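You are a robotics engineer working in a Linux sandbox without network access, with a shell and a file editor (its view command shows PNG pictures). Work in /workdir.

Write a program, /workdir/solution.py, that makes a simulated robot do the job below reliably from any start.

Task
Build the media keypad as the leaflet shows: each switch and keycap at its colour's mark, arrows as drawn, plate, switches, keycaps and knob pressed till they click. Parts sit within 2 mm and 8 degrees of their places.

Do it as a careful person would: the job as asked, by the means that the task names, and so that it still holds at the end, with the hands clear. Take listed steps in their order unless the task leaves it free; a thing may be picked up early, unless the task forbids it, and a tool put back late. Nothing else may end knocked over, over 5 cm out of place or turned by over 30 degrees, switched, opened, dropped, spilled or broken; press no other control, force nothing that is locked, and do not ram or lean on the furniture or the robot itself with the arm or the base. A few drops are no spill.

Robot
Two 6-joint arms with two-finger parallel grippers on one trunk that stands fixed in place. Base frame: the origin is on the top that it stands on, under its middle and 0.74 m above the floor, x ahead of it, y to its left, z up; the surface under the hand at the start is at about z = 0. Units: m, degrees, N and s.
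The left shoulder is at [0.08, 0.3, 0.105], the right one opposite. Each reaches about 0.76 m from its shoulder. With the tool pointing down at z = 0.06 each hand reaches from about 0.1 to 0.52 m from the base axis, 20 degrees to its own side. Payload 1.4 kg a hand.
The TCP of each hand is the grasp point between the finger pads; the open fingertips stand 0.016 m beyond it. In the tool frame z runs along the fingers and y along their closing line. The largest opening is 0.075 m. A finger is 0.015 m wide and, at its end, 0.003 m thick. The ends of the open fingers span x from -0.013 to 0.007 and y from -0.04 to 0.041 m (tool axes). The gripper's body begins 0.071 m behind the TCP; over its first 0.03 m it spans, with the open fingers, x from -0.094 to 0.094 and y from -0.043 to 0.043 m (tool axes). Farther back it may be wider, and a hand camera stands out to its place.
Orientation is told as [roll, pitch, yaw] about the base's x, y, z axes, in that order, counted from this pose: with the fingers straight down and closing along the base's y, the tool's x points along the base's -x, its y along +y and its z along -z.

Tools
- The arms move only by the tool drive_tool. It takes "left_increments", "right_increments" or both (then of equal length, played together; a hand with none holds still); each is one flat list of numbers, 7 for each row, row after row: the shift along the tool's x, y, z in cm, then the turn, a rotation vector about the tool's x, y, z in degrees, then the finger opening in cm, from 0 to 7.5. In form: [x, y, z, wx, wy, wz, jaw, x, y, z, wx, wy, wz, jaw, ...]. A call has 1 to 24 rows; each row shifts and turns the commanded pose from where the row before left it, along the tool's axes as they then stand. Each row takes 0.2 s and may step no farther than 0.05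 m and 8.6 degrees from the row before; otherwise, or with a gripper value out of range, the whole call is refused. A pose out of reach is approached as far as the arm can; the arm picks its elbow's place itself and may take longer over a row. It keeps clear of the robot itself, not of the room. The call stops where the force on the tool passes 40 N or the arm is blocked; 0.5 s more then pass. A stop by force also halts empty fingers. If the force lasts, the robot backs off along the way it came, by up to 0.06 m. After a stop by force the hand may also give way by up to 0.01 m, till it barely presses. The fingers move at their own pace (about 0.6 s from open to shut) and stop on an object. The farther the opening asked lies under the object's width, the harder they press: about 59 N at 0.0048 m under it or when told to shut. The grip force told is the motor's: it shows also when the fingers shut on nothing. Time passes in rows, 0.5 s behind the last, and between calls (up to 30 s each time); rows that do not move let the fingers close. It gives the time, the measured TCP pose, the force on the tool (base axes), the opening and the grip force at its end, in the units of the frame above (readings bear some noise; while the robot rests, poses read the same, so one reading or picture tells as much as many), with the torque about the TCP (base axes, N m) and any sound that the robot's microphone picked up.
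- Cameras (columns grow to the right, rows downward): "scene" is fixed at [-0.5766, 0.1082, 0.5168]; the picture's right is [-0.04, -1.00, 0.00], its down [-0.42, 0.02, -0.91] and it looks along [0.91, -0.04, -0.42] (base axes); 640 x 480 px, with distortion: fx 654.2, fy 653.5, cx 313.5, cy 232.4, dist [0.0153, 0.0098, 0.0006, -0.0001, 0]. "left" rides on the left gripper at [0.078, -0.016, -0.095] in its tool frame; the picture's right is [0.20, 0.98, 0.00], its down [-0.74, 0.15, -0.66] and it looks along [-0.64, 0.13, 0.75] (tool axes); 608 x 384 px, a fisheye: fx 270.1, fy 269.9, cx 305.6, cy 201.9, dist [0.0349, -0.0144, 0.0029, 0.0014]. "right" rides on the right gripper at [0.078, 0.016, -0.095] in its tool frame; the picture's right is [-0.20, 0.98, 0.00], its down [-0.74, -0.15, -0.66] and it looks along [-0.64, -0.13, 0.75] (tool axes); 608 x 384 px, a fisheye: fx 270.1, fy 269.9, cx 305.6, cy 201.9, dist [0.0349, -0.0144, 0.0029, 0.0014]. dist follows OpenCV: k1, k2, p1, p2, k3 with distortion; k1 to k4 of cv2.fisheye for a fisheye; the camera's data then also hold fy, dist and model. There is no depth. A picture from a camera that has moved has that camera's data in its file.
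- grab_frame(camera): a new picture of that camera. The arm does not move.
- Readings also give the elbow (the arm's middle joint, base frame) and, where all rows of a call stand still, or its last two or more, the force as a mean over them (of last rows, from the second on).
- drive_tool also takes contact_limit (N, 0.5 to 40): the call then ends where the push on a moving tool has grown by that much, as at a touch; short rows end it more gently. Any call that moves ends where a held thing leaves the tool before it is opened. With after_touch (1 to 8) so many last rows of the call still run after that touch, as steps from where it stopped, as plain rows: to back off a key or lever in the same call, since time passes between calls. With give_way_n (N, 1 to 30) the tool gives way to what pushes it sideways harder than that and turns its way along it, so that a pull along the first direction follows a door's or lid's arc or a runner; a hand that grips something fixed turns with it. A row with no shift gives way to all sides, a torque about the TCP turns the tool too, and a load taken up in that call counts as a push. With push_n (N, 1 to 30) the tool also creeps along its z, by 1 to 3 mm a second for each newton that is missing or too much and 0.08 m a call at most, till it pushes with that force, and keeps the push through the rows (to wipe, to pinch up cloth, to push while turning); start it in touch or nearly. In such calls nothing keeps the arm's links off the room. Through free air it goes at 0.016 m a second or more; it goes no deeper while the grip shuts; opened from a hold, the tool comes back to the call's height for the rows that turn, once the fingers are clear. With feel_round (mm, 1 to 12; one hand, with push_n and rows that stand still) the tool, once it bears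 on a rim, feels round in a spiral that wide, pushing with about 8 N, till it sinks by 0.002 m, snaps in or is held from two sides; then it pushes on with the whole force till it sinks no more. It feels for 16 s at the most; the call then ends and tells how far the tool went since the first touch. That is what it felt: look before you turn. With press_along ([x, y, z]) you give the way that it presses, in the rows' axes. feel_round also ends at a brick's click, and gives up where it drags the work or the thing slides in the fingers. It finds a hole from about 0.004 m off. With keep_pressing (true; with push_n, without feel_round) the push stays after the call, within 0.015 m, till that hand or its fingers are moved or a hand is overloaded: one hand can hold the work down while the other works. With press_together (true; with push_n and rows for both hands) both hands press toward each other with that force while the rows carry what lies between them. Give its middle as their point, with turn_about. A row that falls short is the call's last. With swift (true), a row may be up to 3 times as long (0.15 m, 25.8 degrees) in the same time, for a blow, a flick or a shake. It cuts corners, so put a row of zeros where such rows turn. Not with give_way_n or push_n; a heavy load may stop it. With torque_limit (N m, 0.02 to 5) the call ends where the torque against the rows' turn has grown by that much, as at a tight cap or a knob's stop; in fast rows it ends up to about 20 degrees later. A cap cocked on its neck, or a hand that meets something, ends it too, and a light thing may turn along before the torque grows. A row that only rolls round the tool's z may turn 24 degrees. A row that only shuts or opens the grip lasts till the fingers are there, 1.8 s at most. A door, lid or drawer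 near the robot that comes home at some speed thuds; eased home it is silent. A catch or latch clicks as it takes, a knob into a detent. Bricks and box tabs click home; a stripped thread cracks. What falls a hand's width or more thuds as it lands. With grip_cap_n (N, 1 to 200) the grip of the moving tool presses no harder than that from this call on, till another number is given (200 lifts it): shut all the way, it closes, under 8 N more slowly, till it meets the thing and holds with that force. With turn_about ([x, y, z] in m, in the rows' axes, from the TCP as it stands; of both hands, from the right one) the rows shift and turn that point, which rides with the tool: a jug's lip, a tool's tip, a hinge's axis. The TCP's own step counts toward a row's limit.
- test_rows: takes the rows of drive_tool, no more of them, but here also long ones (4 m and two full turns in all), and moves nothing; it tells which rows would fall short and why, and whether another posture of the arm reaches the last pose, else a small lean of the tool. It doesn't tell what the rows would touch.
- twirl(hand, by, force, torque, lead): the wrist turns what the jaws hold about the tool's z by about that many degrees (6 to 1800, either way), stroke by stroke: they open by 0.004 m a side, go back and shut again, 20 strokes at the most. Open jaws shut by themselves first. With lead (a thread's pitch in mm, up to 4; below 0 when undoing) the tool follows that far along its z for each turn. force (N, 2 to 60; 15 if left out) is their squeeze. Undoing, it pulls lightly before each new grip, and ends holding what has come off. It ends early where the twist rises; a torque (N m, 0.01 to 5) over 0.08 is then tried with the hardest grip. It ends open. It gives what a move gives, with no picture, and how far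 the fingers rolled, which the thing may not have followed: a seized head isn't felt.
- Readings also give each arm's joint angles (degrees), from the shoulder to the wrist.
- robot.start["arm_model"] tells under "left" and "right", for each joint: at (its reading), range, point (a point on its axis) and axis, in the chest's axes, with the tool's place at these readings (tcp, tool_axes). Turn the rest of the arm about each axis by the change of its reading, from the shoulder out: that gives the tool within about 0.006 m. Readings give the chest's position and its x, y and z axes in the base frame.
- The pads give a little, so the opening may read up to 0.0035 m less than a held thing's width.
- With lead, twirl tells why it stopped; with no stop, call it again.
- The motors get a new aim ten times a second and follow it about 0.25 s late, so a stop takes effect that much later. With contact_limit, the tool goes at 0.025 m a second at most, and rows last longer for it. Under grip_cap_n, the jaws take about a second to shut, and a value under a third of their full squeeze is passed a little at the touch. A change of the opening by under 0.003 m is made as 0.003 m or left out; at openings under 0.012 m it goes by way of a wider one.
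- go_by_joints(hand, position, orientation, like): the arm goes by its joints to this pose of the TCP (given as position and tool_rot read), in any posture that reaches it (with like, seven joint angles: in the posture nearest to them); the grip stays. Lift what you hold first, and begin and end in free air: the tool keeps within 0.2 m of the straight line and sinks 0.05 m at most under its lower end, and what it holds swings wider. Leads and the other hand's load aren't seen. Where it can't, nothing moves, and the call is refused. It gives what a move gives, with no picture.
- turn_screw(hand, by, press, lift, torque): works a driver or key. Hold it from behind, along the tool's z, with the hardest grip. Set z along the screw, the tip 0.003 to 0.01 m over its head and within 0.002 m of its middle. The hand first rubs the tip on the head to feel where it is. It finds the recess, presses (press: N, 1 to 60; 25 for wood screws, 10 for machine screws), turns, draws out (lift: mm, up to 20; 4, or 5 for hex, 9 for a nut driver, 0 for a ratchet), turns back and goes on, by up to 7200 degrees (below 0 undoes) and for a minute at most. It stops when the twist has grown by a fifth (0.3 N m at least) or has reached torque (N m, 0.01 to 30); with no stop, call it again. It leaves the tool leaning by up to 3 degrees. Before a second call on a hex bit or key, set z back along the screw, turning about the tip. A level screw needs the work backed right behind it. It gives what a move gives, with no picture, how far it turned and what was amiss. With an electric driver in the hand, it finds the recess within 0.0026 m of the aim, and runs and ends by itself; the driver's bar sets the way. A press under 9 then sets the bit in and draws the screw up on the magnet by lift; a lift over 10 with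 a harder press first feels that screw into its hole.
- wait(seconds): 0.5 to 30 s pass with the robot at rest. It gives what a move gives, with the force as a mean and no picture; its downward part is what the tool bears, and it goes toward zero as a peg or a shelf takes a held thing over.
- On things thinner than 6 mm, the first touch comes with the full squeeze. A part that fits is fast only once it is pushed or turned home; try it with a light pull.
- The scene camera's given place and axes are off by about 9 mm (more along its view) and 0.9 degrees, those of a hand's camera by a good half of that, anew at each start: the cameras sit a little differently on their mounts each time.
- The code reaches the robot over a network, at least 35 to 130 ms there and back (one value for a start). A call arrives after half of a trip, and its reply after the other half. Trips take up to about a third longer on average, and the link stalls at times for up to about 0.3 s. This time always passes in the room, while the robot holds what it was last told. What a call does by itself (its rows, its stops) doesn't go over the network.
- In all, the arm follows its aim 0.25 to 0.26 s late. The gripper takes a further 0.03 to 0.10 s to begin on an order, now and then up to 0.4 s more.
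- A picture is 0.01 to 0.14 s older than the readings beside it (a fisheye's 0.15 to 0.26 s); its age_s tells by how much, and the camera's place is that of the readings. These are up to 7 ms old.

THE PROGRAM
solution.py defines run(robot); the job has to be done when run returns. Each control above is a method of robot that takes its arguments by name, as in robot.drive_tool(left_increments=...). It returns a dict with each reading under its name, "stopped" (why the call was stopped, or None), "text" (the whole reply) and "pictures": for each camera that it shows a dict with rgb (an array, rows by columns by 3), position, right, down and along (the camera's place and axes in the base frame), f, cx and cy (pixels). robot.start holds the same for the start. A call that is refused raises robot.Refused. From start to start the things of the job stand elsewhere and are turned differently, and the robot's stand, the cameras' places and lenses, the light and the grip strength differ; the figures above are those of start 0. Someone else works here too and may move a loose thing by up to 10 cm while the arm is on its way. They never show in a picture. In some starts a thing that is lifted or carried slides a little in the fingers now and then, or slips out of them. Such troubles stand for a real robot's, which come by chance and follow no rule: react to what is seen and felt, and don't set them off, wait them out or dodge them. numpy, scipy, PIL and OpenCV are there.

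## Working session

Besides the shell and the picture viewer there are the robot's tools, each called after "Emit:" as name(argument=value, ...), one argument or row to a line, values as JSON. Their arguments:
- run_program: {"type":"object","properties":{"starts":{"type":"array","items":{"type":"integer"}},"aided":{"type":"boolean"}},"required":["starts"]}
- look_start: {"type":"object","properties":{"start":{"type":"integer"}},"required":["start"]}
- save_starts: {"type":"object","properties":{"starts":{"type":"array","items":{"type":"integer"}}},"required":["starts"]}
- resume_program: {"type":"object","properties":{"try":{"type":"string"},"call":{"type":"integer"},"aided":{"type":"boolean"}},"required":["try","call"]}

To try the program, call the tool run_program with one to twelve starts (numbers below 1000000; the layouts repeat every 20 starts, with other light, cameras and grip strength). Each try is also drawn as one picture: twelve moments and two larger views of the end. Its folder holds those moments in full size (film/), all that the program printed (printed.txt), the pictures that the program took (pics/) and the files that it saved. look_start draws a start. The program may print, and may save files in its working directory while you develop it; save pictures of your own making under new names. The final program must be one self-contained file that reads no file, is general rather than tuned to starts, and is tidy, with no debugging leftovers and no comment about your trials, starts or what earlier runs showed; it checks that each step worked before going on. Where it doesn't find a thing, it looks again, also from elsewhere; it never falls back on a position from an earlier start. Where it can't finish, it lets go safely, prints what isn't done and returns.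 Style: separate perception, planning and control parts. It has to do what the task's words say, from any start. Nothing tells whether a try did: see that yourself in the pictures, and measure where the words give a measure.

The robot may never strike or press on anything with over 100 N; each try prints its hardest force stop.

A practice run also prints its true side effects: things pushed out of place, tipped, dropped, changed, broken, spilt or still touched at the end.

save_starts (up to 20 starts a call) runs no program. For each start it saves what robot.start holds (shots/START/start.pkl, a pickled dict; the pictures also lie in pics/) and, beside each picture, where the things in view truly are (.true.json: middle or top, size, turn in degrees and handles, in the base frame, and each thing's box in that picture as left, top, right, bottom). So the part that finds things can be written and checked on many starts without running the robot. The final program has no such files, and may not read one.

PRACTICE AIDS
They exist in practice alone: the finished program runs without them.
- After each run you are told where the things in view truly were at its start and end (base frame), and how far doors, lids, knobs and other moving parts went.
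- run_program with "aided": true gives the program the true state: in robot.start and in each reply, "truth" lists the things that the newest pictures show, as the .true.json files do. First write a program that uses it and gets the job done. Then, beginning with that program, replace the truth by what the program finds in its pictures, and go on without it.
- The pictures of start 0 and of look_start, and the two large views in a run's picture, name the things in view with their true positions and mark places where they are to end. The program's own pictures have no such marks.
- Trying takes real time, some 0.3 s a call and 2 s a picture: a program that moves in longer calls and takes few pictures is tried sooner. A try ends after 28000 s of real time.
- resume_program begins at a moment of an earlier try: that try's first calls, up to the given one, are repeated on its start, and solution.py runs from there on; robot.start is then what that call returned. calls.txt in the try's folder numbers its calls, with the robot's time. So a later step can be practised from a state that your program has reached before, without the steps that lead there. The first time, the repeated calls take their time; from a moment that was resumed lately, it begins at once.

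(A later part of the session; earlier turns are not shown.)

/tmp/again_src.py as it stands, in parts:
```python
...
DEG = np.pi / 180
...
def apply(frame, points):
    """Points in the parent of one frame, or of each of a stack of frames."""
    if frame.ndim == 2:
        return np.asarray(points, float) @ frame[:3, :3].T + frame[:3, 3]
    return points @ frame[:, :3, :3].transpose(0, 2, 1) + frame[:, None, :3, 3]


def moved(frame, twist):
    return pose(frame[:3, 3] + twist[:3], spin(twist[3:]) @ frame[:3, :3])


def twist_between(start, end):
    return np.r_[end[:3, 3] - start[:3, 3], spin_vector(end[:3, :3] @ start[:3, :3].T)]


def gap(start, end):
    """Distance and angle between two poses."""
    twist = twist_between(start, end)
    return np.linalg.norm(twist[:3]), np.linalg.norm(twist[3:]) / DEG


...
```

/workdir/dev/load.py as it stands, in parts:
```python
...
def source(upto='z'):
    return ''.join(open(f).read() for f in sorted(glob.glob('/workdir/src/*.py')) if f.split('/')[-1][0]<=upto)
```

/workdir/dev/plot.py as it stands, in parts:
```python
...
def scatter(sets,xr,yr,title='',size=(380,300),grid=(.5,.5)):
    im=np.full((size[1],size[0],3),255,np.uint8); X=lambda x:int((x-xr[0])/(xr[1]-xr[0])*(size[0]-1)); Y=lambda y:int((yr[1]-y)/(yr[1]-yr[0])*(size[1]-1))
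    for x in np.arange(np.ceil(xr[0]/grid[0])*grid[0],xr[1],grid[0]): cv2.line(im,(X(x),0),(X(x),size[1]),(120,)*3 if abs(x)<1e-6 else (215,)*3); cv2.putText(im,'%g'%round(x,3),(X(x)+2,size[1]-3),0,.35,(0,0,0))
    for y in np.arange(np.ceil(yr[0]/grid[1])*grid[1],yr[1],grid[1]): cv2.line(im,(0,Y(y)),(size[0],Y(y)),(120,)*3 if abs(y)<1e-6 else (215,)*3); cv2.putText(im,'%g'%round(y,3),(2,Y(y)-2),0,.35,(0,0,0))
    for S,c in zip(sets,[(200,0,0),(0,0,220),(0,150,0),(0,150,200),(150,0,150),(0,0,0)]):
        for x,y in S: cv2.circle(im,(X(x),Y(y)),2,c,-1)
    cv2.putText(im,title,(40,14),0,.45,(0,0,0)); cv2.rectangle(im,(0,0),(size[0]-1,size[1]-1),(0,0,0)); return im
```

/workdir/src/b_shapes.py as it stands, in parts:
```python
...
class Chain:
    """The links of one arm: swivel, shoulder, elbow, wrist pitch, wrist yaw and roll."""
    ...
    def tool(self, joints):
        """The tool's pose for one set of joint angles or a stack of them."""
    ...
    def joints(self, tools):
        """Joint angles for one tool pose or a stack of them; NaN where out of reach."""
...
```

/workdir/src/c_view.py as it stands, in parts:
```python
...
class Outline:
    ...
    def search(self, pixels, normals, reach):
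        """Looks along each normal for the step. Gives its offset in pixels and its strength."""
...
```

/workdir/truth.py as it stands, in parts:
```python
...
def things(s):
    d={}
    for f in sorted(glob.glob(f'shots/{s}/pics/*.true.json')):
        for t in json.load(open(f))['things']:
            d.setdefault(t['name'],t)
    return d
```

```bash
cd /workdir; cat dev/mech.py dev/hooks.py dev/build.py dev/load.py dev/e10.py
```

```text
HEIGHT={'keypad case':24,'circuit board':20,'switch plate':5,'volume knob':16}
def shape(n):
    return {'keypad case':case_shape,'circuit board':board_shape,'switch plate':plate_shape,'volume knob':knob_shape}.get(n,lambda:(switch_shape if 'switch' in n else keycap_shape)(n.split()[0]))()
NAMES=['keypad case','circuit board','switch plate']+[c+' key switch' for c in COLOURS]+[c+' keycap' for c in COLOURS]+['volume knob']
class W: pass
def setup(robot):
    W.B=Belief(); W.arms={s:Arm(robot,W.B,s) for s in('left','right')}
    W.P={n:Part(W.B,n,shape(n)) for n in NAMES}; W.T=Tracker(W.B,list(W.P.values()))
    for s,a in W.arms.items(): W.T.fit_fingers(a,View(robot.start['pictures'][s]))
    for a in W.arms.values():
        b=a.joints; a.align_aim(a.joints+[0,-2,-2,4,0,0]); note('sync',a.aim-a.joints,robot.start[a.side+'_position'])
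def from_truth(n):
    t=TRUTH[n]; c=np.array(t['centre'])*1000; hh=HEIGHT.get(n,18.6 if 'switch' in n else 12); z=c[2]-hh/2
    if abs(z)<1.2: z=0
    if 'plate' in n and abs(z-14)<1: z=14
    W.P[n].put(shift(c[0],c[1],z)@turn(Z,t['yaw']),spread([.5,.5,.1 if z in(0,14) else .6],[.2,.2,.6]))
def near(p,r=200):
    return sorted([o for o in W.T.known() if np.linalg.norm(o.pose[:3,3]-p[:3,3])<r],key=lambda o:not o.large)
def travel(a,goal,h=70):
    up=a.pose.copy(); up[2,3]=max(up[2,3],h); ov=goal.copy(); ov[2,3]=max(goal[2,3],h)
    a.run([a.joints_for(x) for x in(up,ov,goal)])
def park(a): a.run([a.joints_for(shift(z=max(0,110-a.pose[2,3]))@a.pose),np.array((0,-20,115,82,90,0.))])
def grasp(point,yaw,pitch): return shift(*point)@turn(Z,yaw)@pose(rotation=POINTING_DOWN)@turn(Y,pitch)@shift(-TIP_X,0,-TIP_Z)
def choose(part,point,yaws,goals):
    best=None
    for a in W.arms.values():
        for y in yaws:
            for pt in(0,-15,15,-30,30):
                g=grasp(point,y,pt)
                for go in goals:
                    m=min(25,a.chain.margin(part.pose@g),a.chain.margin(go@g))-abs(pt)*.3
                    if best is None or m>best[0]: best=(m,a,g,go,y,pt)
    note('choose',part.name,best[0],best[1].side,best[4:]); return best[1:4] if best[0]>3 else None
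def err(a,goal): t=twist_between(goal,a.pose); return np.r_[t[:3],t[3:]/DEG]
def pick(a,part,g,width,top):
    a.jaws=min(75,width+16)
    travel(a,shift(z=top+40)@part.pose@g); 
    if not W.T.look(a,[part]+[o for o in near(part.pose,150) if o is not part])[0]:
        from_truth(part.name); travel(a,shift(z=top+40)@part.pose@g); W.T.look(a,[part])
    a.line(shift(z=top+4)@part.pose@g); W.T.look(a,[part]); note('over',err(a,shift(z=top+4)@part.pose@g))
    a.line(shift(z=1.5)@part.pose@g); W.T.look(a,[part])
    w=a.joints_near(part.pose@g,[TIP_X,0,TIP_Z],(1,3,4,5)); a.trim(w,np.array([99,.12,99,.2,.3,.6]))
    a.set_jaws(0); note('grip',a.opening,a.reply[a.side+'_gripper_force'],err(a,part.pose@g))
    part.pass_to(a,spread((.4,2,.4),(2,2,4)))
    j=W.B.blank(); j[:,part.block]=np.eye(6); I=np.diag([0,1/.3**2,0,1/(1.5*DEG)**2,0,1/DEG**2])
    ctr=apply(g,[TIP_X,0,TIP_Z]); t=twist_between(part.frame,inverse(g)); t[1]=-apply(part.frame,ctr)[1]; j[1,part.block]=carried_twist(part.frame[:3,:3]@ctr)[1]
    W.B.learn(j,I,I@t); b=part.frame
    a.line(shift(z=35)@a.pose); r=W.T.look(a,[part]); t=twist_between(inverse(g),part.frame); note('held',r,a.opening,t[:3],t[3:]/DEG,'vs',twist_between(b,part.frame)[:3])
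def perr(part,slot): t=twist_between(np.eye(4),inverse(slot)@part.pose); return np.r_[t[:3],t[3:]/DEG]
def tr(n): t=TRUTH.get(n); return t and (np.array(t['centre'])*1000,t['yaw'],t['tilt'])
def attempt(a,part,slot,rim,refs,off=(0,0),extra=1.5):
    goal=lambda h:slot()@shift(*off,h)@inverse(part.frame); pt=part.frame[:3,3]
    if abs(perr(part,slot())[2]-rim-3)>3.5: a.line(goal(rim+3))
    W.T.look(a,refs+[part]); n0=len(REC[0].log)
    w=a.joints_near(goal(rim),pt,(1,3,4,5)); ok=a.trim(w,np.array([99,99,99,.06,.08,.15 if part.large else .5]))
    n1=len(REC[0].log); up=a.joints.copy(); w=a.joints_near(goal(-extra),pt,(1,3,4,5)); aim=a.joints.copy(); aim[1]=w[1]+a.LAG[1]
    mid=a.joints.copy(); mid[1]+=a.LAG[1]*.8
    a.drive([mid,aim],step=2.5); e=perr(part,slot()); note('TRY',part.name,off,'pulses',n1-n0,ok,e,'F',a.force,'dq',a.joints-up)
    return e,up
def back(a,up):
    aim=up.copy(); aim[1]-=a.LAG[1]; a.drive([aim],step=3)
def press(a,part,slot,fs=(6,10,14,18,22,26,30,33),stop=True):
    c=a.clicks
    for f in fs:
        ok=a.push(part.frame[:3,3],-f*Z); note('press',f,perr(part,slot()),'F',a.force,'clicks',a.clicks-c)
        if not ok or (stop and a.clicks>c): break
def jostle(ps,c):
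    J=np.zeros((len(W.B.covariance),6))
    for p in ps: J[p.block]=carried_twist(p.pose[:3,3]-W.P['keypad case'].pose[:3,3])
    W.B.covariance+=J@c@J.T
def release(a,part,width,refs,slot):
    a.relax(); note('relaxed',perr(part,slot()),'F',a.force); jostle(refs,spread((.5,.5,.1),(.1,.1,.3)))
    a.set_jaws(min(75,width+8)); part.pass_to(None,spread((.7,.7,1.5),1.5))
    a.line(shift(z=25)@a.pose); W.T.look(a,refs+[part]); note('RELEASED',part.name,perr(part,slot()),tr(part.name))
def insert(a,part,slot,rim,refs,width,offs,fs=None):
    travel(a,shift(z=rim+22)@slot()@inverse(part.frame)); W.T.look(a,refs+[part])
    for off in offs:
        e,up=attempt(a,part,slot,rim,refs,off); back(a,up)
    for i in range(4):
        e,up=attempt(a,part,slot,rim,refs)
        if e[2]<rim-1.2: break
        back(a,up)
    if fs!=0: press(a,part,slot,stop=fs)
    release(a,part,width,refs,slot)
def ring_(r): return [(r,0),(-r,0),(0,r),(0,-r)]
def survey(robot):
    for a in W.arms.values():
        for q in [(15,0,95,84,90,0),(55,0,95,84,90,0)]:
            a.run([np.array(q,float)]); v=a.picture(); W.T.fit_fingers(a,v)
            for n in NAMES:
                if n in TRUTH and W.P[n].frame is None: from_truth(n)
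            for p in sorted(W.T.known(),key=lambda o:not o.large): W.T.follow(a,v,p)
        park(a)
def use(a):
    for b in W.arms.values():
        if b is not a and b.joints[1]>-15: park(b)
def do_board(offs=()):
    P=W.P; case,part=P['keypad case'],P['circuit board']; slot=lambda:case.pose@shift(z=15.4)
    a,g,_=choose(part,(58,0,3),(90,270),[slot()]); use(a); pick(a,part,g,12,18); insert(a,part,slot,8.6,[case],12,offs,0)
def do_plate(offs=()):
    P=W.P; case,board,part=P['keypad case'],P['circuit board'],P['switch plate']; slot=lambda:case.pose@shift(z=17)
    a,g,_=choose(part,(0,0,-1),(0,180),[slot()]); use(a); pick(a,part,g,52,7); insert(a,part,slot,7,[case,board],60,offs,False)
def do_small(n,point,width,top,x,z,rim,offs=(),stop=True,yaws=(0,90,180,270)):
    P=W.P; plate,part=P['switch plate'],P[n]
    c=choose(part,point,(0,90,180,270),[plate.pose@shift(x,0,z)@turn(Z,y) for y in yaws])
    if not c: return
    a,g,go=c; use(a); rel=inverse(plate.pose)@go; slot=lambda:plate.pose@rel
    pick(a,part,g,width,top); refs=[o for o in near(go,100) if o is not part and o.name not in('keypad case','circuit board')]
    insert(a,part,slot,rim,refs,width,offs,stop)
import pickle as _pk, time as _time
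np.set_printoptions(suppress=True,linewidth=200,precision=2)
TRUTH={}
class Recorder:
    def __init__(s,robot):
        s.robot=robot; s.start=robot.start; s.Refused=robot.Refused; s.log=[('start',{},s.strip(robot.start))]; s.now=0
        s.offline=getattr(robot,'offline',False) is True
        s.out=None if s.offline else open('notes.txt','w')
        TRUTH.update({t['name']:t for t in robot.start.get('truth') or []})
    def strip(s,d):
        d=dict(d)
        if d.get('pictures'): d['pictures']={c:{**p,'rgb':cv2.imencode('.png',p['rgb'])[1]} for c,p in d['pictures'].items()}
        return d
    def __getattr__(s,name):
        def call(**kw):
            try: d=getattr(s.robot,name)(**kw)
            except s.Refused as e:
                s.log.append((name,kw,{'refused':str(e)})); note('REFUSED',name,str(e)[:200]); raise
            s.log.append((name,kw,d if s.offline else s.strip(d))); s.now=d.get('time',s.now); return d
        return call
    def save(s):
        if not s.offline: _pk.dump(s.log,open('rec.pkl','wb')); s.out.close()
REC=[None]; QUIET=[0]
def note(*a):
    r=REC[0]
    if r and len(r.log)<=QUIET[0]: return
    print('[%d %.0f]'%(len(r.log)-1,r.now) if r else '',*[round(float(x),2) if isinstance(x,(float,np.floating)) else x for x in a],file=r.out if r else None,flush=True)
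SEEN=set()
def note_reply(arm,d):
    extra=[l for l in d['text'].split('\n') if l.strip() and not l.startswith(('time','left_','right_','chest','left joints','right joints','truth','No picture'))]
    extra=[l for l in extra if not('so far' in l and (l in SEEN or SEEN.add(l)))]
    if extra or d['stopped']: note('TEXT',d['stopped'],' | '.join(extra)[:400])
def note_picture(arm,d):
    TRUTH.update({t['name']:t for t in d.get('truth') or []})
def run(robot):
    import traceback
    REC[0]=r=Recorder(robot); t0=_time.process_time()
    try: main(r)
    except Exception:
        if r.offline: raise
        print(traceback.format_exc()[-1500:])
    finally: r.save(); print('cpu',round(_time.process_time()-t0),'calls',len(r.log))
FITS=[]
def note_fit(hand,view,part,fit,m):
    r=REC[0]
    if r and r.offline: FITS.append((len(r.log)-1,part.name,view,fit,m))
    note('   fit',part.name,'len %.0f sup %.2f like %.2f m %.1f'%(fit.length,fit.support,getattr(fit,'likeness',0),m))
import sys
from load import *
s=source().replace('def run(robot)','def main(robot)')+open('/workdir/dev/hooks.py').read()
for f in sys.argv[1:]: s+=open(f).read()
open('/workdir/solution.py','w').write(s)
import glob,sys
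def source(upto='z'):
    return ''.join(open(f).read() for f in sorted(glob.glob('/workdir/src/*.py')) if f.split('/')[-1][0]<=upto)
def main(robot):
    setup(robot); rng=np.random.default_rng(int(robot.start['left_position'][0]*1e4)); R=[]
    for a in W.arms.values(): park(a)
    for i in range(420):
        a=W.arms[('left','right')[i%2]]; c=a.chain
        while 1:
            if i%4<2: an=rng.uniform(-100,130)*DEG*c.sign; p=c.foot+rng.uniform(70,240)*np.array([np.cos(an),np.sin(an),0])
            else: an=rng.uniform(-150,150)*DEG; p=rng.uniform(60,220)*np.array([np.cos(an),np.sin(an),0])
            p[2]=rng.choice([20,20,60,120]); T=pose(p)@turn(Z,rng.uniform(0,360))@pose(rotation=POINTING_DOWN)@turn(Y,rng.choice([0,0,15,-15,30,-30,45,-45]))
            if c.margin(T)>2: break
        q=c.joints(T); out=q.copy(); out[1:4]=25,75,80; out[0]=np.clip(q[0],-60,45); cmd=a.command; a.jaws=float(rng.choice([15,35,70]))
        mid=(q+out)/2; rows=[a._row(x) for x in(c.tool(out),c.tool(mid),T)]; a.command=cmd
        try: d=robot.test_rows(**{a.side+'_increments':np.ravel(rows).tolist()})
        except robot.Refused: continue
        R.append((a.side,q,a.jaws,d['text'],{s:b.joints for s,b in W.arms.items()}))
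    _pk.dump(R,open('log.pkl','wb'))
```

View /workdir/start0/pics/000_scene.png

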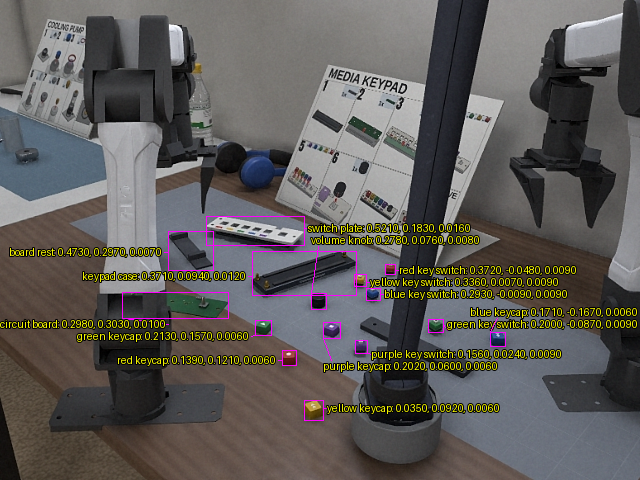

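```bash
cd /workdir; cat truth.py dev/again.py dev/dbg.py dev/plot.py dev/mont.py; ls runs/009_start21/pics | head -50; ls shots/0 shots/0/pics; python -c "
from truth import *
for t in things(0): print(t)
"
```

```text
import json,glob
def things(s):
    d={}
    for f in sorted(glob.glob(f'shots/{s}/pics/*.true.json')):
        for t in json.load(open(f))['things']:
            d.setdefault(t['name'],t)
    return d
"""replays a recorded run offline: again(run, upto, current=False, quiet=0) -> namespace"""
import pickle,sys,os,cv2,numpy as np
class Stop(BaseException): pass
class Replay:
    offline=True
    class Refused(Exception): pass
    def __init__(s,run,upto=None):
        s.L=pickle.load(open(f'/workdir/runs/{run}/rec.pkl','rb')); s.k=0; s.upto=upto or len(s.L)-1; s.start=s.get(0)
    def get(s,k):
        d=dict(s.L[k][2])
        if d.get('pictures'): d['pictures']={c:{**p,'rgb':cv2.imdecode(p['rgb'],-1)} for c,p in d['pictures'].items()}
        return d
    def __getattr__(s,name):
        def call(**kw):
            s.k+=1
            if s.k>s.upto: raise Stop()
            if s.L[s.k][0]!=name: print('DIVERGED at',s.k,name,s.L[s.k][0]); raise Stop()
            if 'refused' in s.L[s.k][2]: raise s.Refused(s.L[s.k][2]['refused'])
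            return s.get(s.k)
        return call
def again(run,upto=None,current=False,quiet=10**9,patch=None):
    N={'__name__':'x'}; src=open('/workdir/solution.py' if current else f'/workdir/runs/{run}/solution.py').read()
    if patch: src=patch(src)
    open('/tmp/again_src.py','w').write(src)
    exec(compile(src,'/tmp/again_src.py','exec'),N); exec(open('/workdir/dev/dbg.py').read(),N); N['QUIET'][0]=quiet
    try: N['run'](Replay(run,upto))
    except Stop: pass
    return N
def sheet(N,picks,half=(150,100),s=2,cols=3,out='/workdir/v/a.png',dots=True):
    ims=[]
    for k,pat in picks:
        F=[f for f in N['FITS'] if f[0]==k]; mine=[f for f in F if pat in f[1]]
        if not mine: print('no fit',k,pat); continue
        v=mine[0][2]; u,w=v.project(N['apply'](mine[0][3].pose,[0,0,8])).astype(int).clip(0,(607,383))
        im=N['show'](v,[f[3] for f in (F if dots=='all' else mine)] if dots else [],s,(u-half[0],w-half[1],u+half[0],w+half[1])); cv2.putText(im,f'{k} {mine[0][1]} {mine[0][3].support:.2f}',(3,14),0,.5,(0,255,255),1); ims.append(im)
    N['tile'](ims,out,cols)
if __name__=='__main__':
    picks=eval(sys.argv[2]); N=again(sys.argv[1],max(k for k,_ in picks)); sheet(N,picks,**eval('dict(%s)'%(sys.argv[3] if len(sys.argv)>3 else '')))
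import pickle
np.set_printoptions(suppress=True,linewidth=200,precision=2)
def show(view,fits,s=3,box=None,gamma=0.7,flip=True):
    im=(255*np.clip(view.rgb[:,:,::-1]/220.,0,1)**gamma).astype(np.uint8)
    if box is None: box=(0,0,608,384)
    im=np.pad(im,((200,200),(200,200),(0,0)))[box[1]+200:box[3]+200,box[0]+200:box[2]+200]
    im=cv2.resize(im,None,fx=s,fy=s,interpolation=cv2.INTER_CUBIC)
    for f in fits:
        if len(f.outline)<6: continue
        px=f.outline.place(f.pose)[0]
        ag=getattr(f,'agrees',np.ones(len(px),bool))
        for p,a in zip(((px-box[:2]+.5)*s-.5),ag):
            cv2.circle(im,tuple(np.round(p*16).astype(int)),16,(0,255,0) if a else (0,0,255),-1,cv2.LINE_AA,4)
    return im[::-1,::-1].copy() if flip else im
def tile(ims,out,cols):
    h=max(i.shape[0] for i in ims); w=max(i.shape[1] for i in ims)
    ims=[np.pad(i,((0,h-i.shape[0]),(0,w-i.shape[1]),(0,0))) for i in ims]
    while len(ims)%cols: ims.append(np.zeros_like(ims[0]))
    cv2.imwrite(out,np.vstack([np.hstack(ims[i:i+cols]) for i in range(0,len(ims),cols)]))
def rep_cam(p):
    U,_,V=np.linalg.svd(np.array([p['right'],p['down'],p['along']]).T); return pose(np.array(p['position'])*1000,U@V)
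def rep_tool(r,s):
    return pose(np.array(r[s+'_position'])*1000,Rotation.from_euler('xyz',r[s+'_tool_rot'],degrees=True).as_matrix()@np.diag([-1.,1,-1]))
import cv2,numpy as np
def scatter(sets,xr,yr,title='',size=(380,300),grid=(.5,.5)):
    im=np.full((size[1],size[0],3),255,np.uint8); X=lambda x:int((x-xr[0])/(xr[1]-xr[0])*(size[0]-1)); Y=lambda y:int((yr[1]-y)/(yr[1]-yr[0])*(size[1]-1))
    for x in np.arange(np.ceil(xr[0]/grid[0])*grid[0],xr[1],grid[0]): cv2.line(im,(X(x),0),(X(x),size[1]),(120,)*3 if abs(x)<1e-6 else (215,)*3); cv2.putText(im,'%g'%round(x,3),(X(x)+2,size[1]-3),0,.35,(0,0,0))
    for y in np.arange(np.ceil(yr[0]/grid[1])*grid[1],yr[1],grid[1]): cv2.line(im,(0,Y(y)),(size[0],Y(y)),(120,)*3 if abs(y)<1e-6 else (215,)*3); cv2.putText(im,'%g'%round(y,3),(2,Y(y)-2),0,.35,(0,0,0))
    for S,c in zip(sets,[(200,0,0),(0,0,220),(0,150,0),(0,150,200),(150,0,150),(0,0,0)]):
        for x,y in S: cv2.circle(im,(X(x),Y(y)),2,c,-1)
    cv2.putText(im,title,(40,14),0,.45,(0,0,0)); cv2.rectangle(im,(0,0),(size[0]-1,size[1]-1),(0,0,0)); return im
import sys, cv2, numpy as np
def mont(files,out,cols=2,scale=1.0,flip=True):
    ims=[]
    for f in files:
        im=cv2.imread(f) if isinstance(f,str) else f
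        if flip: im=im[::-1,::-1].copy()
        if scale!=1: im=cv2.resize(im,None,fx=scale,fy=scale,interpolation=cv2.INTER_CUBIC)
        if isinstance(f,str): cv2.putText(im,f.split('/')[-1][:-4],(3,14),0,0.5,(0,255,255),1)
        ims.append(im)
    h=max(i.shape[0] for i in ims); w=max(i.shape[1] for i in ims)
    ims=[np.pad(i,((0,h-i.shape[0]),(0,w-i.shape[1]),(0,0))) for i in ims]
    while len(ims)%cols: ims.append(np.zeros_like(ims[0]))
    cv2.imwrite(out,np.vstack([np.hstack(ims[i:i+cols]) for i in range(0,len(ims),cols)]))
if __name__=='__main__':
    mont(sys.argv[4:],sys.argv[1],int(sys.argv[2]),float(sys.argv[3]))
000_left.json
000_left.png
000_right.json
000_right.png
000_scene.json
000_scene.png
003_left.json
003_left.png
007_left.json
007_left.png
010_left.json
010_left.png
014_left.json
014_left.png
017_left.json
017_left.png
021_left.json
021_left.png
024_left.json
024_left.png
028_left.json
028_left.png
033_right.json
033_right.png
036_right.json
036_right.png
040_right.json
040_right.png
043_right.json
043_right.png
046_right.json
046_right.png
050_right.json
050_right.png
053_right.json
053_right.png
056_right.json
056_right.png
shots/0:
pics
start.pkl

shots/0/pics:
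000_left.json
000_left.png
000_left.true.json
000_right.json
000_right.png
000_right.true.json
000_scene.json
000_scene.png
000_scene.true.json
keypad case
circuit board
switch plate
red key switch
yellow key switch
green key switch
blue key switch
purple key switch
red keycap
yellow keycap
green keycap
blue keycap
purple keycap
volume knob
board rest
computer mouse
```

```bash
cd /workdir/dev; cat > s1.py <<'E'
import pickle,re,numpy as np
from load import *
exec(source('b')); np.set_printoptions(suppress=True,linewidth=200,precision=1)
D=[]
for s in (14,8,10):
    for side,q,j,t,pk in pickle.load(open(f'../runs/015_start{s}/log.pkl','rb')):
        D.append((side,q,j,t,s))
from collections import Counter
print(Counter(re.sub(r'[\d.]+ (m|deg)','# \\1',d[3])[:230] for d in D).most_common(12))
rows=[]
for side,q,j,t,s in D:
    m=re.search(r'row 3: ([^;]*); short by ([\d.]+) m and ([\d.]+) deg',t)
    rows.append((side,q,j,(m.group(1),float(m.group(2))*1000,float(m.group(3))) if m else None,'row 2' in t,s))
pickle.dump(rows,open('sc.pkl','wb'))
print(Counter((r[3] and r[3][0],r[4]) for r in rows))
print([ (r[3][1:]) for r in rows if r[3]][:60])
E
OMP_NUM_THREADS=1 python s1.py
```

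```text
[('every row is in reach', 596), ("right hand would fall short: row 3 (row 3: the arm would meet the robot's body; short by # m and # degrees; no clear posture reaches the last pose from here)", 115), ("left hand would fall short: row 3 (row 3: the arm would meet the robot's body; short by # m and # degrees; no clear posture reaches the last pose from here)", 110), ("left hand would fall short: row 3 (row 3: the arm would meet the robot's body; short by # m and # degrees; another posture of the arm reaches the last pose)", 31), ("right hand would fall short: row 3 (row 3: the arm would meet the robot's body; short by # m and # degrees; another posture of the arm reaches the last pose)", 29), ("left hand would fall short: row 2, 3 (row 2: the arm would meet the robot's body; short by # m and # degrees; another posture of the arm reaches the last pose)", 21), ("right hand would fall short: row 2, 3 (row 2: the arm would meet the robot's body; short by # m and # degrees; another posture of the arm reaches the last pose)", 19), ('right hand would fall short: row 1 (row 1: joint 4 at its end (1 is at the shoulder); short by # m and # degrees; another posture of the arm reaches the last pose)', 8), ('left hand would fall short: row 1, 3 (row 1: joint 4 at its end (1 is at the shoulder); short by # m and # degrees; no clear posture reaches the last pose from here)', 5), ('left hand would fall short: row 1 (row 1: joint 4 at its end (1 is at the shoulder); short by # m and # degrees; another posture of the arm reaches the last pose)', 4), ('right hand would fall short: row 1, 3 (row 1: joint 4 at its end (1 is at the shoulder); short by # m and # degrees; no clear posture reaches the last pose from here)', 4), ("right hand would fall short: row 3 (row 3: the arm would meet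 the robot's body; short by # m and # degrees; no clear posture reaches the last pose from here; it does with the tool turned by [-13.0, -1.0, -8.0] degrees about the ba", 3)]
Counter({(None, False): 636, ("the arm would meet the robot's body", False): 561, (None, True): 54, ('the arm would meet the other arm', False): 9})
[(61.0, 17.0), (45.0, 8.0), (13.0, 2.0), (135.0, 23.0), (21.0, 3.0), (171.0, 31.0), (9.0, 2.0), (116.0, 18.0), (49.0, 13.0), (100.0, 21.0), (17.0, 3.0), (69.0, 3.0), (148.0, 27.0), (38.0, 7.0), (8.0, 0.0), (195.0, 28.0), (102.0, 15.0), (23.0, 0.0), (71.0, 17.0), (16.0, 2.0), (72.0, 13.0), (79.0, 12.0), (21.0, 3.0), (93.0, 12.0), (128.0, 26.0), (3.0, 0.0), (25.0, 1.0), (73.0, 18.0), (166.0, 36.0), (39.0, 11.0), (131.0, 15.0), (143.0, 32.0), (62.0, 22.0), (38.0, 4.0), (52.0, 4.0), (28.0, 5.0), (85.0, 13.0), (47.0, 4.0), (118.0, 17.0), (93.0, 17.0), (8.0, 1.0), (150.0, 33.0), (53.0, 8.0), (185.0, 42.0), (36.0, 6.0), (22.0, 1.0), (21.0, 3.0), (37.0, 9.0), (24.0, 4.0), (6.0, 1.0), (15.0, 3.0), (9.0, 2.0), (17.0, 3.0), (217.0, 28.0), (19.0, 4.0), (78.0, 12.0), (75.0, 11.0), (18.0, 3.0), (83.0, 10.0), (46.0, 6.0)]
```

```bash
cd /workdir/dev; cat > s2.py <<'E'
import pickle,re,numpy as np
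from load import *
from scipy.optimize import least_squares
exec(source('b')); np.set_printoptions(suppress=True,linewidth=200,precision=1)
R=[r for r in pickle.load(open('sc.pkl','rb')) if not(r[3] is None and r[4]) and not (r[3] and 'other' in r[3][0])]
C={s:Chain(s) for s in('left','right')}
T=np.array([C[r[0]].tool(r[1]) for r in R]); q=np.array([r[1] for r in R]); sg=np.array([C[r[0]].sign for r in R]); bad=np.array([r[3] is not None for r in R]); jaw=np.array([r[2] for r in R])
foot=np.array([C[r[0]].foot for r in R]); rad=np.c_[np.cos(q[:,0]*DEG),sg*np.sin(q[:,0]*DEG),0*sg]
sh=foot+20*rad+105*Z; el=sh+264*(rad*np.sin(q[:,1:2]*DEG)+Z*np.cos(q[:,1:2]*DEG))
wr=T[:,:3,3]-T[:,:3,:3]@Chain.TOOL
own=np.linalg.norm(T[:,:2,3]-foot[:,:2],axis=1)<np.linalg.norm(T[:,:2,3],axis=1)
def seg(P,a,b):
    d=b-a; t=(((P-a[...,None,:])*d[...,None,:]).sum(-1)/(d*d).sum(-1)[...,None]).clip(0,1); return np.linalg.norm(P-a[...,None,:]-t[...,None]*d[...,None,:],axis=-1)
S0=np.array([(0,0,0,15),(-10,0,-40,30),(-10,40,-86,22),(-10,-40,-86,22),(-70,40,-86,22),(-70,-40,-86,22),(-44,0,-120,35),(-44,0,-166,40),(80,16,-100,25),(40,0,-110,20)],float)
O0=np.array([45,105,40, 50,30,38,-0.25,0,100.])
def clear(p):
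    O=p[:9]; S=p[9:].reshape(-1,4); L=S[None,:,:3]*np.c_[0*sg+1,sg,0*sg+1][:,None]
    P=np.einsum('nij,nkj->nki',T[:,:3,:3],L)+T[:,None,:3,3]; r=S[:,3]
    d=[seg(P,foot,foot+O[1]*Z)-O[0],seg(P,sh,el)-O[2],seg(P,np.zeros(3),O[4]*Z)-O[3],seg(P,np.array([O[7],0,O[8]]),np.array([O[7]+O[6]*500,0,O[8]+500]))-O[5]]
    return np.array(d)-r
p0=np.r_[O0,S0.ravel()]
def res(p,w,s):
    c=clear(p).min((0,2)); z=np.where(bad,c,-c)/s
    return np.r_[np.sqrt(np.logaddexp(0,z)),(p-p0)/np.r_[[30]*6,.2,30,30,[w]*S0.size]]
if __name__=='__main__':
  for w in (.5,15):
    p=p0.copy()
    for s in (20,8,4): p=least_squares(res,p,args=(w,s)).x
    cc=clear(p); c=cc.min((0,2)); print(p[:9].round(2)); print(p[9:].reshape(-1,4))
    for m,n in((own,'own'),(~own,'pole')): print(n,m.sum(),bad[m].sum(),'missed',np.sort(c[m&bad&(c>0)])[::-1],'false',np.sort(c[m&~bad&(c<0)]))
    from collections import Counter
    print(Counter(np.unravel_index(cc[:,i].argmin(),cc[:,i].shape) for i in np.flatnonzero(bad&(c>-15))).most_common(20))
E
OMP_NUM_THREADS=1 python s2.py | sed 's/np.int64//g'
```

```text
[ 79.1  80.5  20.7  59.4  31.8  94.7  -0.6 -60.   66.4]
[[  -0.1    0.1    0.    15.1]
 [ -10.     0.   -40.    30.1]
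 [  -9.9   40.2  -85.9   22.3]
 [  -9.9  -40.4  -85.9   22.4]
 [ -69.9   40.1  -85.8   22.1]
 [ -70.   -39.9  -85.9   22. ]
 [ -44.     0.  -120.    35. ]
 [ -43.9   -0.  -166.    39.9]
 [  79.5   15.8 -100.1   24.2]
 [  40.    -0.  -110.    20. ]]
own 592 231 missed [54.2 36.7 34.3 26.8 26.  24.4 23.5 20.5 17.3 17.  16.5 16.3 15.8 13.6 13.6 13.4 11.2 11.1 10.9 10.8 10.2  8.8  8.8  8.5  7.2  6.1  5.4  5.3  4.3  4.1  2.8  2.7  2.4  2.2  2.   1.2  0.7  0.6] false [-56.6 -46.2 -37.6 -26.4 -25.1 -17.9 -17.5 -16.8 -15.4 -11.7 -11.6 -10.6  -8.9  -8.   -8.   -7.6  -7.5  -5.1  -3.9  -3.8  -3.1  -2.8  -2.7  -2.4  -1.6  -0.9  -0.8  -0.6  -0.1]
pole 605 330 missed [80.2 71.2 59.7 51.7 38.  30.7 29.8 20.3 18.6 18.5 18.2 17.  16.7 15.3 13.2 12.7 11.8 11.2 10.6  9.5  9.   8.8  7.6  6.7  5.9  5.6  5.3  5.2  5.2  5.1  5.1  4.5  4.5  3.8  3.5  2.8  2.2  1.8  1.7
  1.   0.8  0.4  0.1] false [-95.2 -76.1 -64.  -46.6 -44.8 -36.2 -36.1 -34.4 -29.8 -28.1 -26.2 -26.1 -24.6 -21.5 -20.  -18.3 -18.2 -18.1 -17.2 -17.1 -17.1 -16.1 -14.7 -14.  -13.9 -13.7 -13.2 -11.3 -11.  -10.6  -9.1  -8.3  -8.2
  -8.1  -7.5  -6.3  -5.5  -5.   -4.9  -4.9  -3.9  -3.3  -2.9  -2.8  -2.5  -2.4  -2.3  -1.5  -1.3  -1.   -0.1]
[(((3), (4)), 26), (((0), (8)), 17), (((0), (3)), 17), (((3), (2)), 16), (((3), (5)), 13), (((0), (2)), 13), (((3), (8)), 10), (((0), (0)), 10), (((0), (5)), 9), (((3), (3)), 9), (((0), (1)), 7), (((0), (4)), 6), (((2), (0)), 5), (((3), (0)), 3), (((3), (9)), 3), (((2), (4)), 2), (((3), (1)), 2), (((3), (7)), 2), (((2), (8)), 1)]
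[ 73.7  80.2  27.4  48.6  33.7  88.2  -0.7 -56.9  61.2]
[[  -9.1   -6.7    4.5   23.8]
 [ -12.2    0.4  -40.6   27.7]
 [  -0.7   32.8  -62.8   36. ]
 [  -5.5  -49.3  -81.2   32.7]
 [ -57.8   38.3  -59.7   31.5]
 [ -61.4  -38.   -51.8   22.9]
 [ -33.5    6.  -118.2   22.7]
 [ -33.9   -4.8 -164.9   22.5]
 [  69.5   17.8  -91.2   19.8]
 [  45.4   -4.  -100.5   25.6]]
own 592 231 missed [41.1 34.4 33.5 28.8 22.1 19.3 16.9 15.6 15.  15.  12.8 12.7 10.6 10.4 10.3  9.   8.3  8.   7.5  7.4  7.4  6.2  5.6  5.6  5.3  4.7  4.3  3.   3.   1.3  0.4  0.1] false [-26.5 -25.6 -17.4 -16.2 -16.  -13.8 -12.9 -11.4 -11.2 -10.4 -10.2  -8.4  -7.5  -7.2  -4.7  -4.2  -4.2  -3.8  -3.7  -3.3  -2.9  -2.8  -2.5  -2.2  -2.   -0.9  -0.6  -0.6  -0.5  -0.5  -0.4  -0.1]
pole 605 330 missed [65.1 53.7 45.8 37.7 30.9 29.6 28.4 25.9 24.  22.3 21.6 15.6 15.6 15.1 14.9 14.3 10.4  9.2  8.9  8.6  8.5  7.8  6.1  5.2  5.   4.7  4.4  3.9  2.   1.9  0.6  0.4  0.4  0.4  0.2] false [-59.  -37.7 -32.  -31.7 -31.6 -21.3 -21.3 -20.8 -19.4 -18.5 -18.  -16.2 -15.9 -12.4 -11.9 -11.5 -10.8 -10.7 -10.5 -10.   -8.9  -7.2  -6.8  -6.5  -5.7  -5.1  -4.5  -4.2  -3.4  -3.   -2.9  -2.7  -2.7
  -2.2  -2.2  -1.4  -0.9  -0.4  -0.2  -0.2  -0.1  -0.1]
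[(((3), (4)), 29), (((0), (2)), 16), (((0), (8)), 16), (((0), (3)), 14), (((3), (8)), 13), (((3), (3)), 11), (((0), (0)), 10), (((0), (5)), 8), (((3), (5)), 8), (((3), (2)), 8), (((3), (9)), 5), (((0), (4)), 5), (((0), (9)), 3), (((3), (7)), 1), (((2), (0)), 1), (((3), (0)), 1), (((2), (2)), 1), (((2), (4)), 1)]
```

```bash
cd /workdir/dev; cat > s3.py <<'E'
from s2 import *
from plot import scatter
import cv2
ims=[]
for pt,n in(((0,0,0),'tcp'),((-40,0,-90),'body'),((-44,0,-166),'wrist')):
    P=apply(T,np.array([pt],float))[:,0]; P[:,1]*=-sg
    for zs in((0,40),(40,200)):
        m=(T[:,2,3]>zs[0])&(T[:,2,3]<zs[1])
        ims.append(scatter([P[m&~bad,:2],P[m&bad,:2]],(-300,400),(-300,600),n+str(zs),(420,540),(100,100)))
cv2.imwrite('../v/a.png',np.vstack([np.hstack(ims[0::2]),np.hstack(ims[1::2])]))
E
OMP_NUM_THREADS=1 python s3.py
```

```text
(no output)
```

View /workdir/v/a.png

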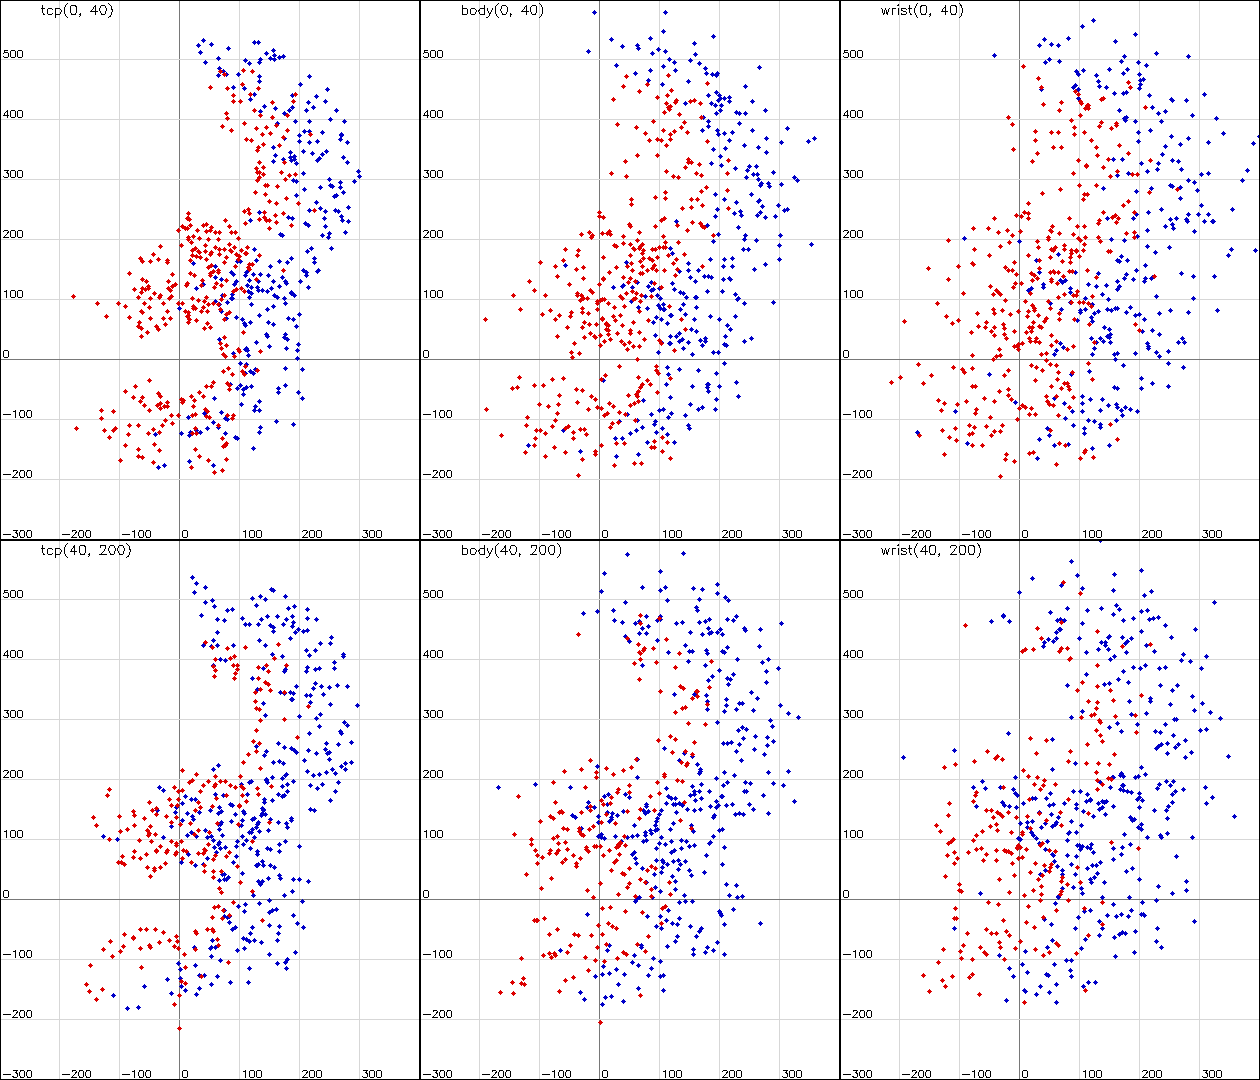

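```bash
cd /workdir/dev; cat > s4.py <<'E'
from s2 import *
out=q.copy(); out[:,1:4]=25,75,80; out[:,0]=q[:,0].clip(-60,45); mid=(q+out)/2
M=np.array([C[r[0]].tool(m) for r,m in zip(R,mid)])
if __name__=='__main__':
  for i in np.flatnonzero(bad)[:40]:
    d,a=gap(M[i],T[i]); print(R[i][3][1:],round(d),round(a), round(R[i][3][1]/d,2),round(R[i][3][2]/a,2),T[i,:3,3]*(1,-sg[i],1),q[i],jaw[i])
E
OMP_NUM_THREADS=1 python s4.py
```

```text
(61.0, 17.0) 136 36 0.45 0.47 [103.1 117.7  20. ] [108.2  26.1 122.1  68.8 117.7 -31.7] 15.0
(45.0, 8.0) 156 27 0.29 0.3 [ -1.4 166.1  60. ] [ 91.5   7.2 124.7  75.   76.2  25.2] 35.0
(13.0, 2.0) 153 28 0.09 0.07 [ 78.9 169.7  20. ] [ 96.7 -49.1 158.   50.5 112.2  45.1] 35.0
(135.0, 23.0) 162 28 0.83 0.81 [13.5 71.9 20. ] [101.6  -5.3 132.9  47.5 104.2  70.7] 70.0
(21.0, 3.0) 168 25 0.13 0.12 [ 63.7 -67.2  60. ] [  95.8   18.3   98.1   63.6   90.  -111.2] 70.0
(171.0, 31.0) 177 32 0.96 0.96 [-49.7 110.8  60. ] [109.6  -6.4 125.6  60.8  90.   65.1] 70.0
(9.0, 2.0) 125 26 0.07 0.08 [ 41.7  56.3 120. ] [ 94.3 -10.4 114.4  61.   90.7   2.7] 35.0
(116.0, 18.0) 195 29 0.59 0.62 [  27.4 -116.3   20. ] [ 98.3  21.8 104.5  29.5 108.2  34.7] 35.0
(49.0, 13.0) 141 37 0.35 0.35 [128.1 247.4  60. ] [115.8 -27.8 152.   78.3 110.3 -40. ] 70.0
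(100.0, 21.0) 157 33 0.64 0.63 [-21.6  78.9 120. ] [110.2 -12.  115.6  62.6  84.1 -22.7] 70.0
(17.0, 3.0) 137 22 0.12 0.14 [ 57.6 119.6  20. ] [ 88.1  -5.4 134.4  51.   90.   10.8] 35.0
(69.0, 3.0) 147 7 0.47 0.42 [134.8 298.3  60. ] [  1.2 -53.7 147.8  71.6  85.4 -17.6] 70.0
(148.0, 27.0) 167 30 0.89 0.9 [-33.6 102.6  20. ] [103.8  13.7 118.5  60.8  82.4  29.9] 15.0
(38.0, 7.0) 134 25 0.28 0.28 [121.9  13.8 120. ] [ 94.9   1.7 108.   69.9 135.   89.4] 15.0
(8.0, 0.0) 146 8 0.05 0.0 [130.1 184.4  60. ] [ 59.  -28.8 139.5  75.3 103.7 114.2] 15.0
(195.0, 28.0) 248 35 0.79 0.8 [ -69.4 -111.    20. ] [111.9  26.2  97.7  35.2 112.   44.4] 15.0
(102.0, 15.0) 221 32 0.46 0.47 [-31.1 -82.8  20. ] [109.   34.3  83.9  61.8  90.  -61. ] 15.0
(23.0, 0.0) 159 0 0.14 nan [173.9 370.   20. ] [-50.1 -34.4 152.5  61.9  90.  105.1] 35.0
(71.0, 17.0) 166 39 0.43 0.43 [  5.5 214.4  60. ] [122.4 -45.9 146.3  65.   86.9 -11.7] 15.0
(16.0, 2.0) 166 26 0.1 0.08 [ 27.3 -83.8  60. ] [94.9 21.8 92.6 50.9 93.1 11.8] 15.0
(72.0, 13.0) 147 27 0.49 0.48 [ 37.2 124.1  20. ] [ 99.2  -6.  134.9  51.1  90.   -7.4] 35.0
(79.0, 12.0) 160 24 0.49 0.49 [ 60.4 212.4  20. ] [ 93.7 -29.5 150.4  59.1  90.   -7.9] 35.0
(21.0, 3.0) 143 19 0.15 0.16 [47.  60.6 20. ] [ 82.3  -2.9 132.2  50.3  60.  -89. ] 70.0
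(128.0, 26.0) 189 38 0.68 0.68 [-77.2 146.7 120. ] [120.3 -23.5 124.8  65.7  62.8 -63.1] 35.0
(3.0, 0.0) 158 5 0.02 0.0 [116.3 150.5  20. ] [  37.2  -18.6  149.    58.8   45.8 -103.1] 70.0
(25.0, 1.0) 145 6 0.17 0.16 [135.6 218.1  60. ] [ 25.4 -49.4 148.2  68.9  62.4 -64.9] 15.0
(73.0, 18.0) 179 44 0.41 0.41 [ 19.3 194.7  20. ] [133.1 -33.8 152.3  61.5  90.  -73.5] 70.0
(166.0, 36.0) 192 41 0.86 0.87 [-86.9 116.8 120. ] [127.3   1.4 104.4  74.3  90.    7.7] 70.0
(39.0, 11.0) 122 36 0.32 0.31 [111.7 163.8  60. ] [105.   15.1 126.9  77.3 113.9 -26.3] 35.0
(143.0, 32.0) 169 37 0.85 0.86 [  3.1 189.6  20. ] [117.9  -1.8 136.1  60.7  90.2  -0.9] 35.0
(62.0, 22.0) 146 50 0.42 0.44 [132.2 174.8  60. ] [143.9 -46.8 166.   74.8 133.2 -69.9] 15.0
(38.0, 4.0) 160 18 0.24 0.22 [ 44.8 166.7  20. ] [ 81.2 -22.4 146.8  55.7  90.   53.7] 15.0
(52.0, 4.0) 153 12 0.34 0.34 [110.9 226.   20. ] [ 68.4 -30.8 151.   59.8  90.  -27.2] 15.0
(28.0, 5.0) 126 21 0.22 0.24 [76.  4. 20.] [ 86.7  19.1 106.6  54.3  90.    1.5] 70.0
(85.0, 13.0) 203 31 0.42 0.42 [  3.5 -66.7  20. ] [105.3  31.4  88.8  71.3 117.9 113.7] 70.0
(47.0, 4.0) 156 14 0.3 0.29 [181.  381.4  20. ] [-85.7 -19.2 156.5  53.3  61.8  68.4] 15.0
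(118.0, 17.0) 229 34 0.52 0.51 [-49.1 -79.9 120. ] [ 112.3   25.5   74.4   80.1   90.  -100.1] 15.0
(93.0, 17.0) 152 28 0.61 0.6 [41.4 51.5 20. ] [101.4   6.5 122.3  51.2  90.  -44.8] 35.0
(8.0, 1.0) 143 20 0.06 0.05 [  8.9 -92.8  60. ] [ 84.9  29.1  86.7  67.2  45.1 -94.4] 15.0
(150.0, 33.0) 184 40 0.82 0.82 [-49.   67.4  20. ] [112.5 -28.3 159.5   4.1  84.4  -5.6] 70.0/workdir/dev/s4.py:6: RuntimeWarning: invalid value encountered in scalar divide
  d,a=gap(M[i],T[i]); print(R[i][3][1:],round(d),round(a), round(R[i][3][1]/d,2),round(R[i][3][2]/a,2),T[i,:3,3]*(1,-sg[i],1),q[i],jaw[i])
```

```bash
cd /workdir/dev; cat > s5.py <<'E'
from s4 import *
import s2
B=[];idx=[];kind=[]
for i in range(len(R)):
    tw=twist_between(M[i],T[i]); d=np.linalg.norm(tw[:3])
    if bad[i]:
        f=1-R[i][3][1]/d
        if f>0.03: B.append(moved(M[i],tw*f)); idx.append(i); kind.append(1); B.append(moved(M[i],tw*f*.6)); idx.append(i); kind.append(0)
    else: B.append(T[i]); idx.append(i); kind.append(0)
B=np.array(B); idx=np.array(idx); kind=np.array(kind,bool); SG=sg[idx]; J=jaw[idx]; ST=np.array([R[i][5] for i in idx])
Q=np.array([C[R[i][0]].joints(b) for i,b in zip(idx,B)])
mir=np.c_[0*SG+1,-SG,0*SG+1]
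def pts(L): # left-arm convention
    return (np.einsum('nij,nkj->nki',B[:,:3,:3],np.asarray(L,float)[None]*mir[:,None])+B[:,None,:3,3])*mir[:,None]
if __name__=='__main__':
    from plot import scatter
    import cv2
    ims=[]
    for pt,n in(((0,0,0),'tcp'),((-40,0,-90),'body'),((-44,0,-166),'wrist')):
        P=pts([pt])[:,0]
        ims.append(scatter([P[kind&(ST==s),:2] for s in(14,8,10)],(-150,300),(-250,550),n,(450,800),(50,50)))
    cv2.imwrite('../v/a.png',np.hstack(ims))
E
OMP_NUM_THREADS=1 python s5.py
```

```text
(no output)
```

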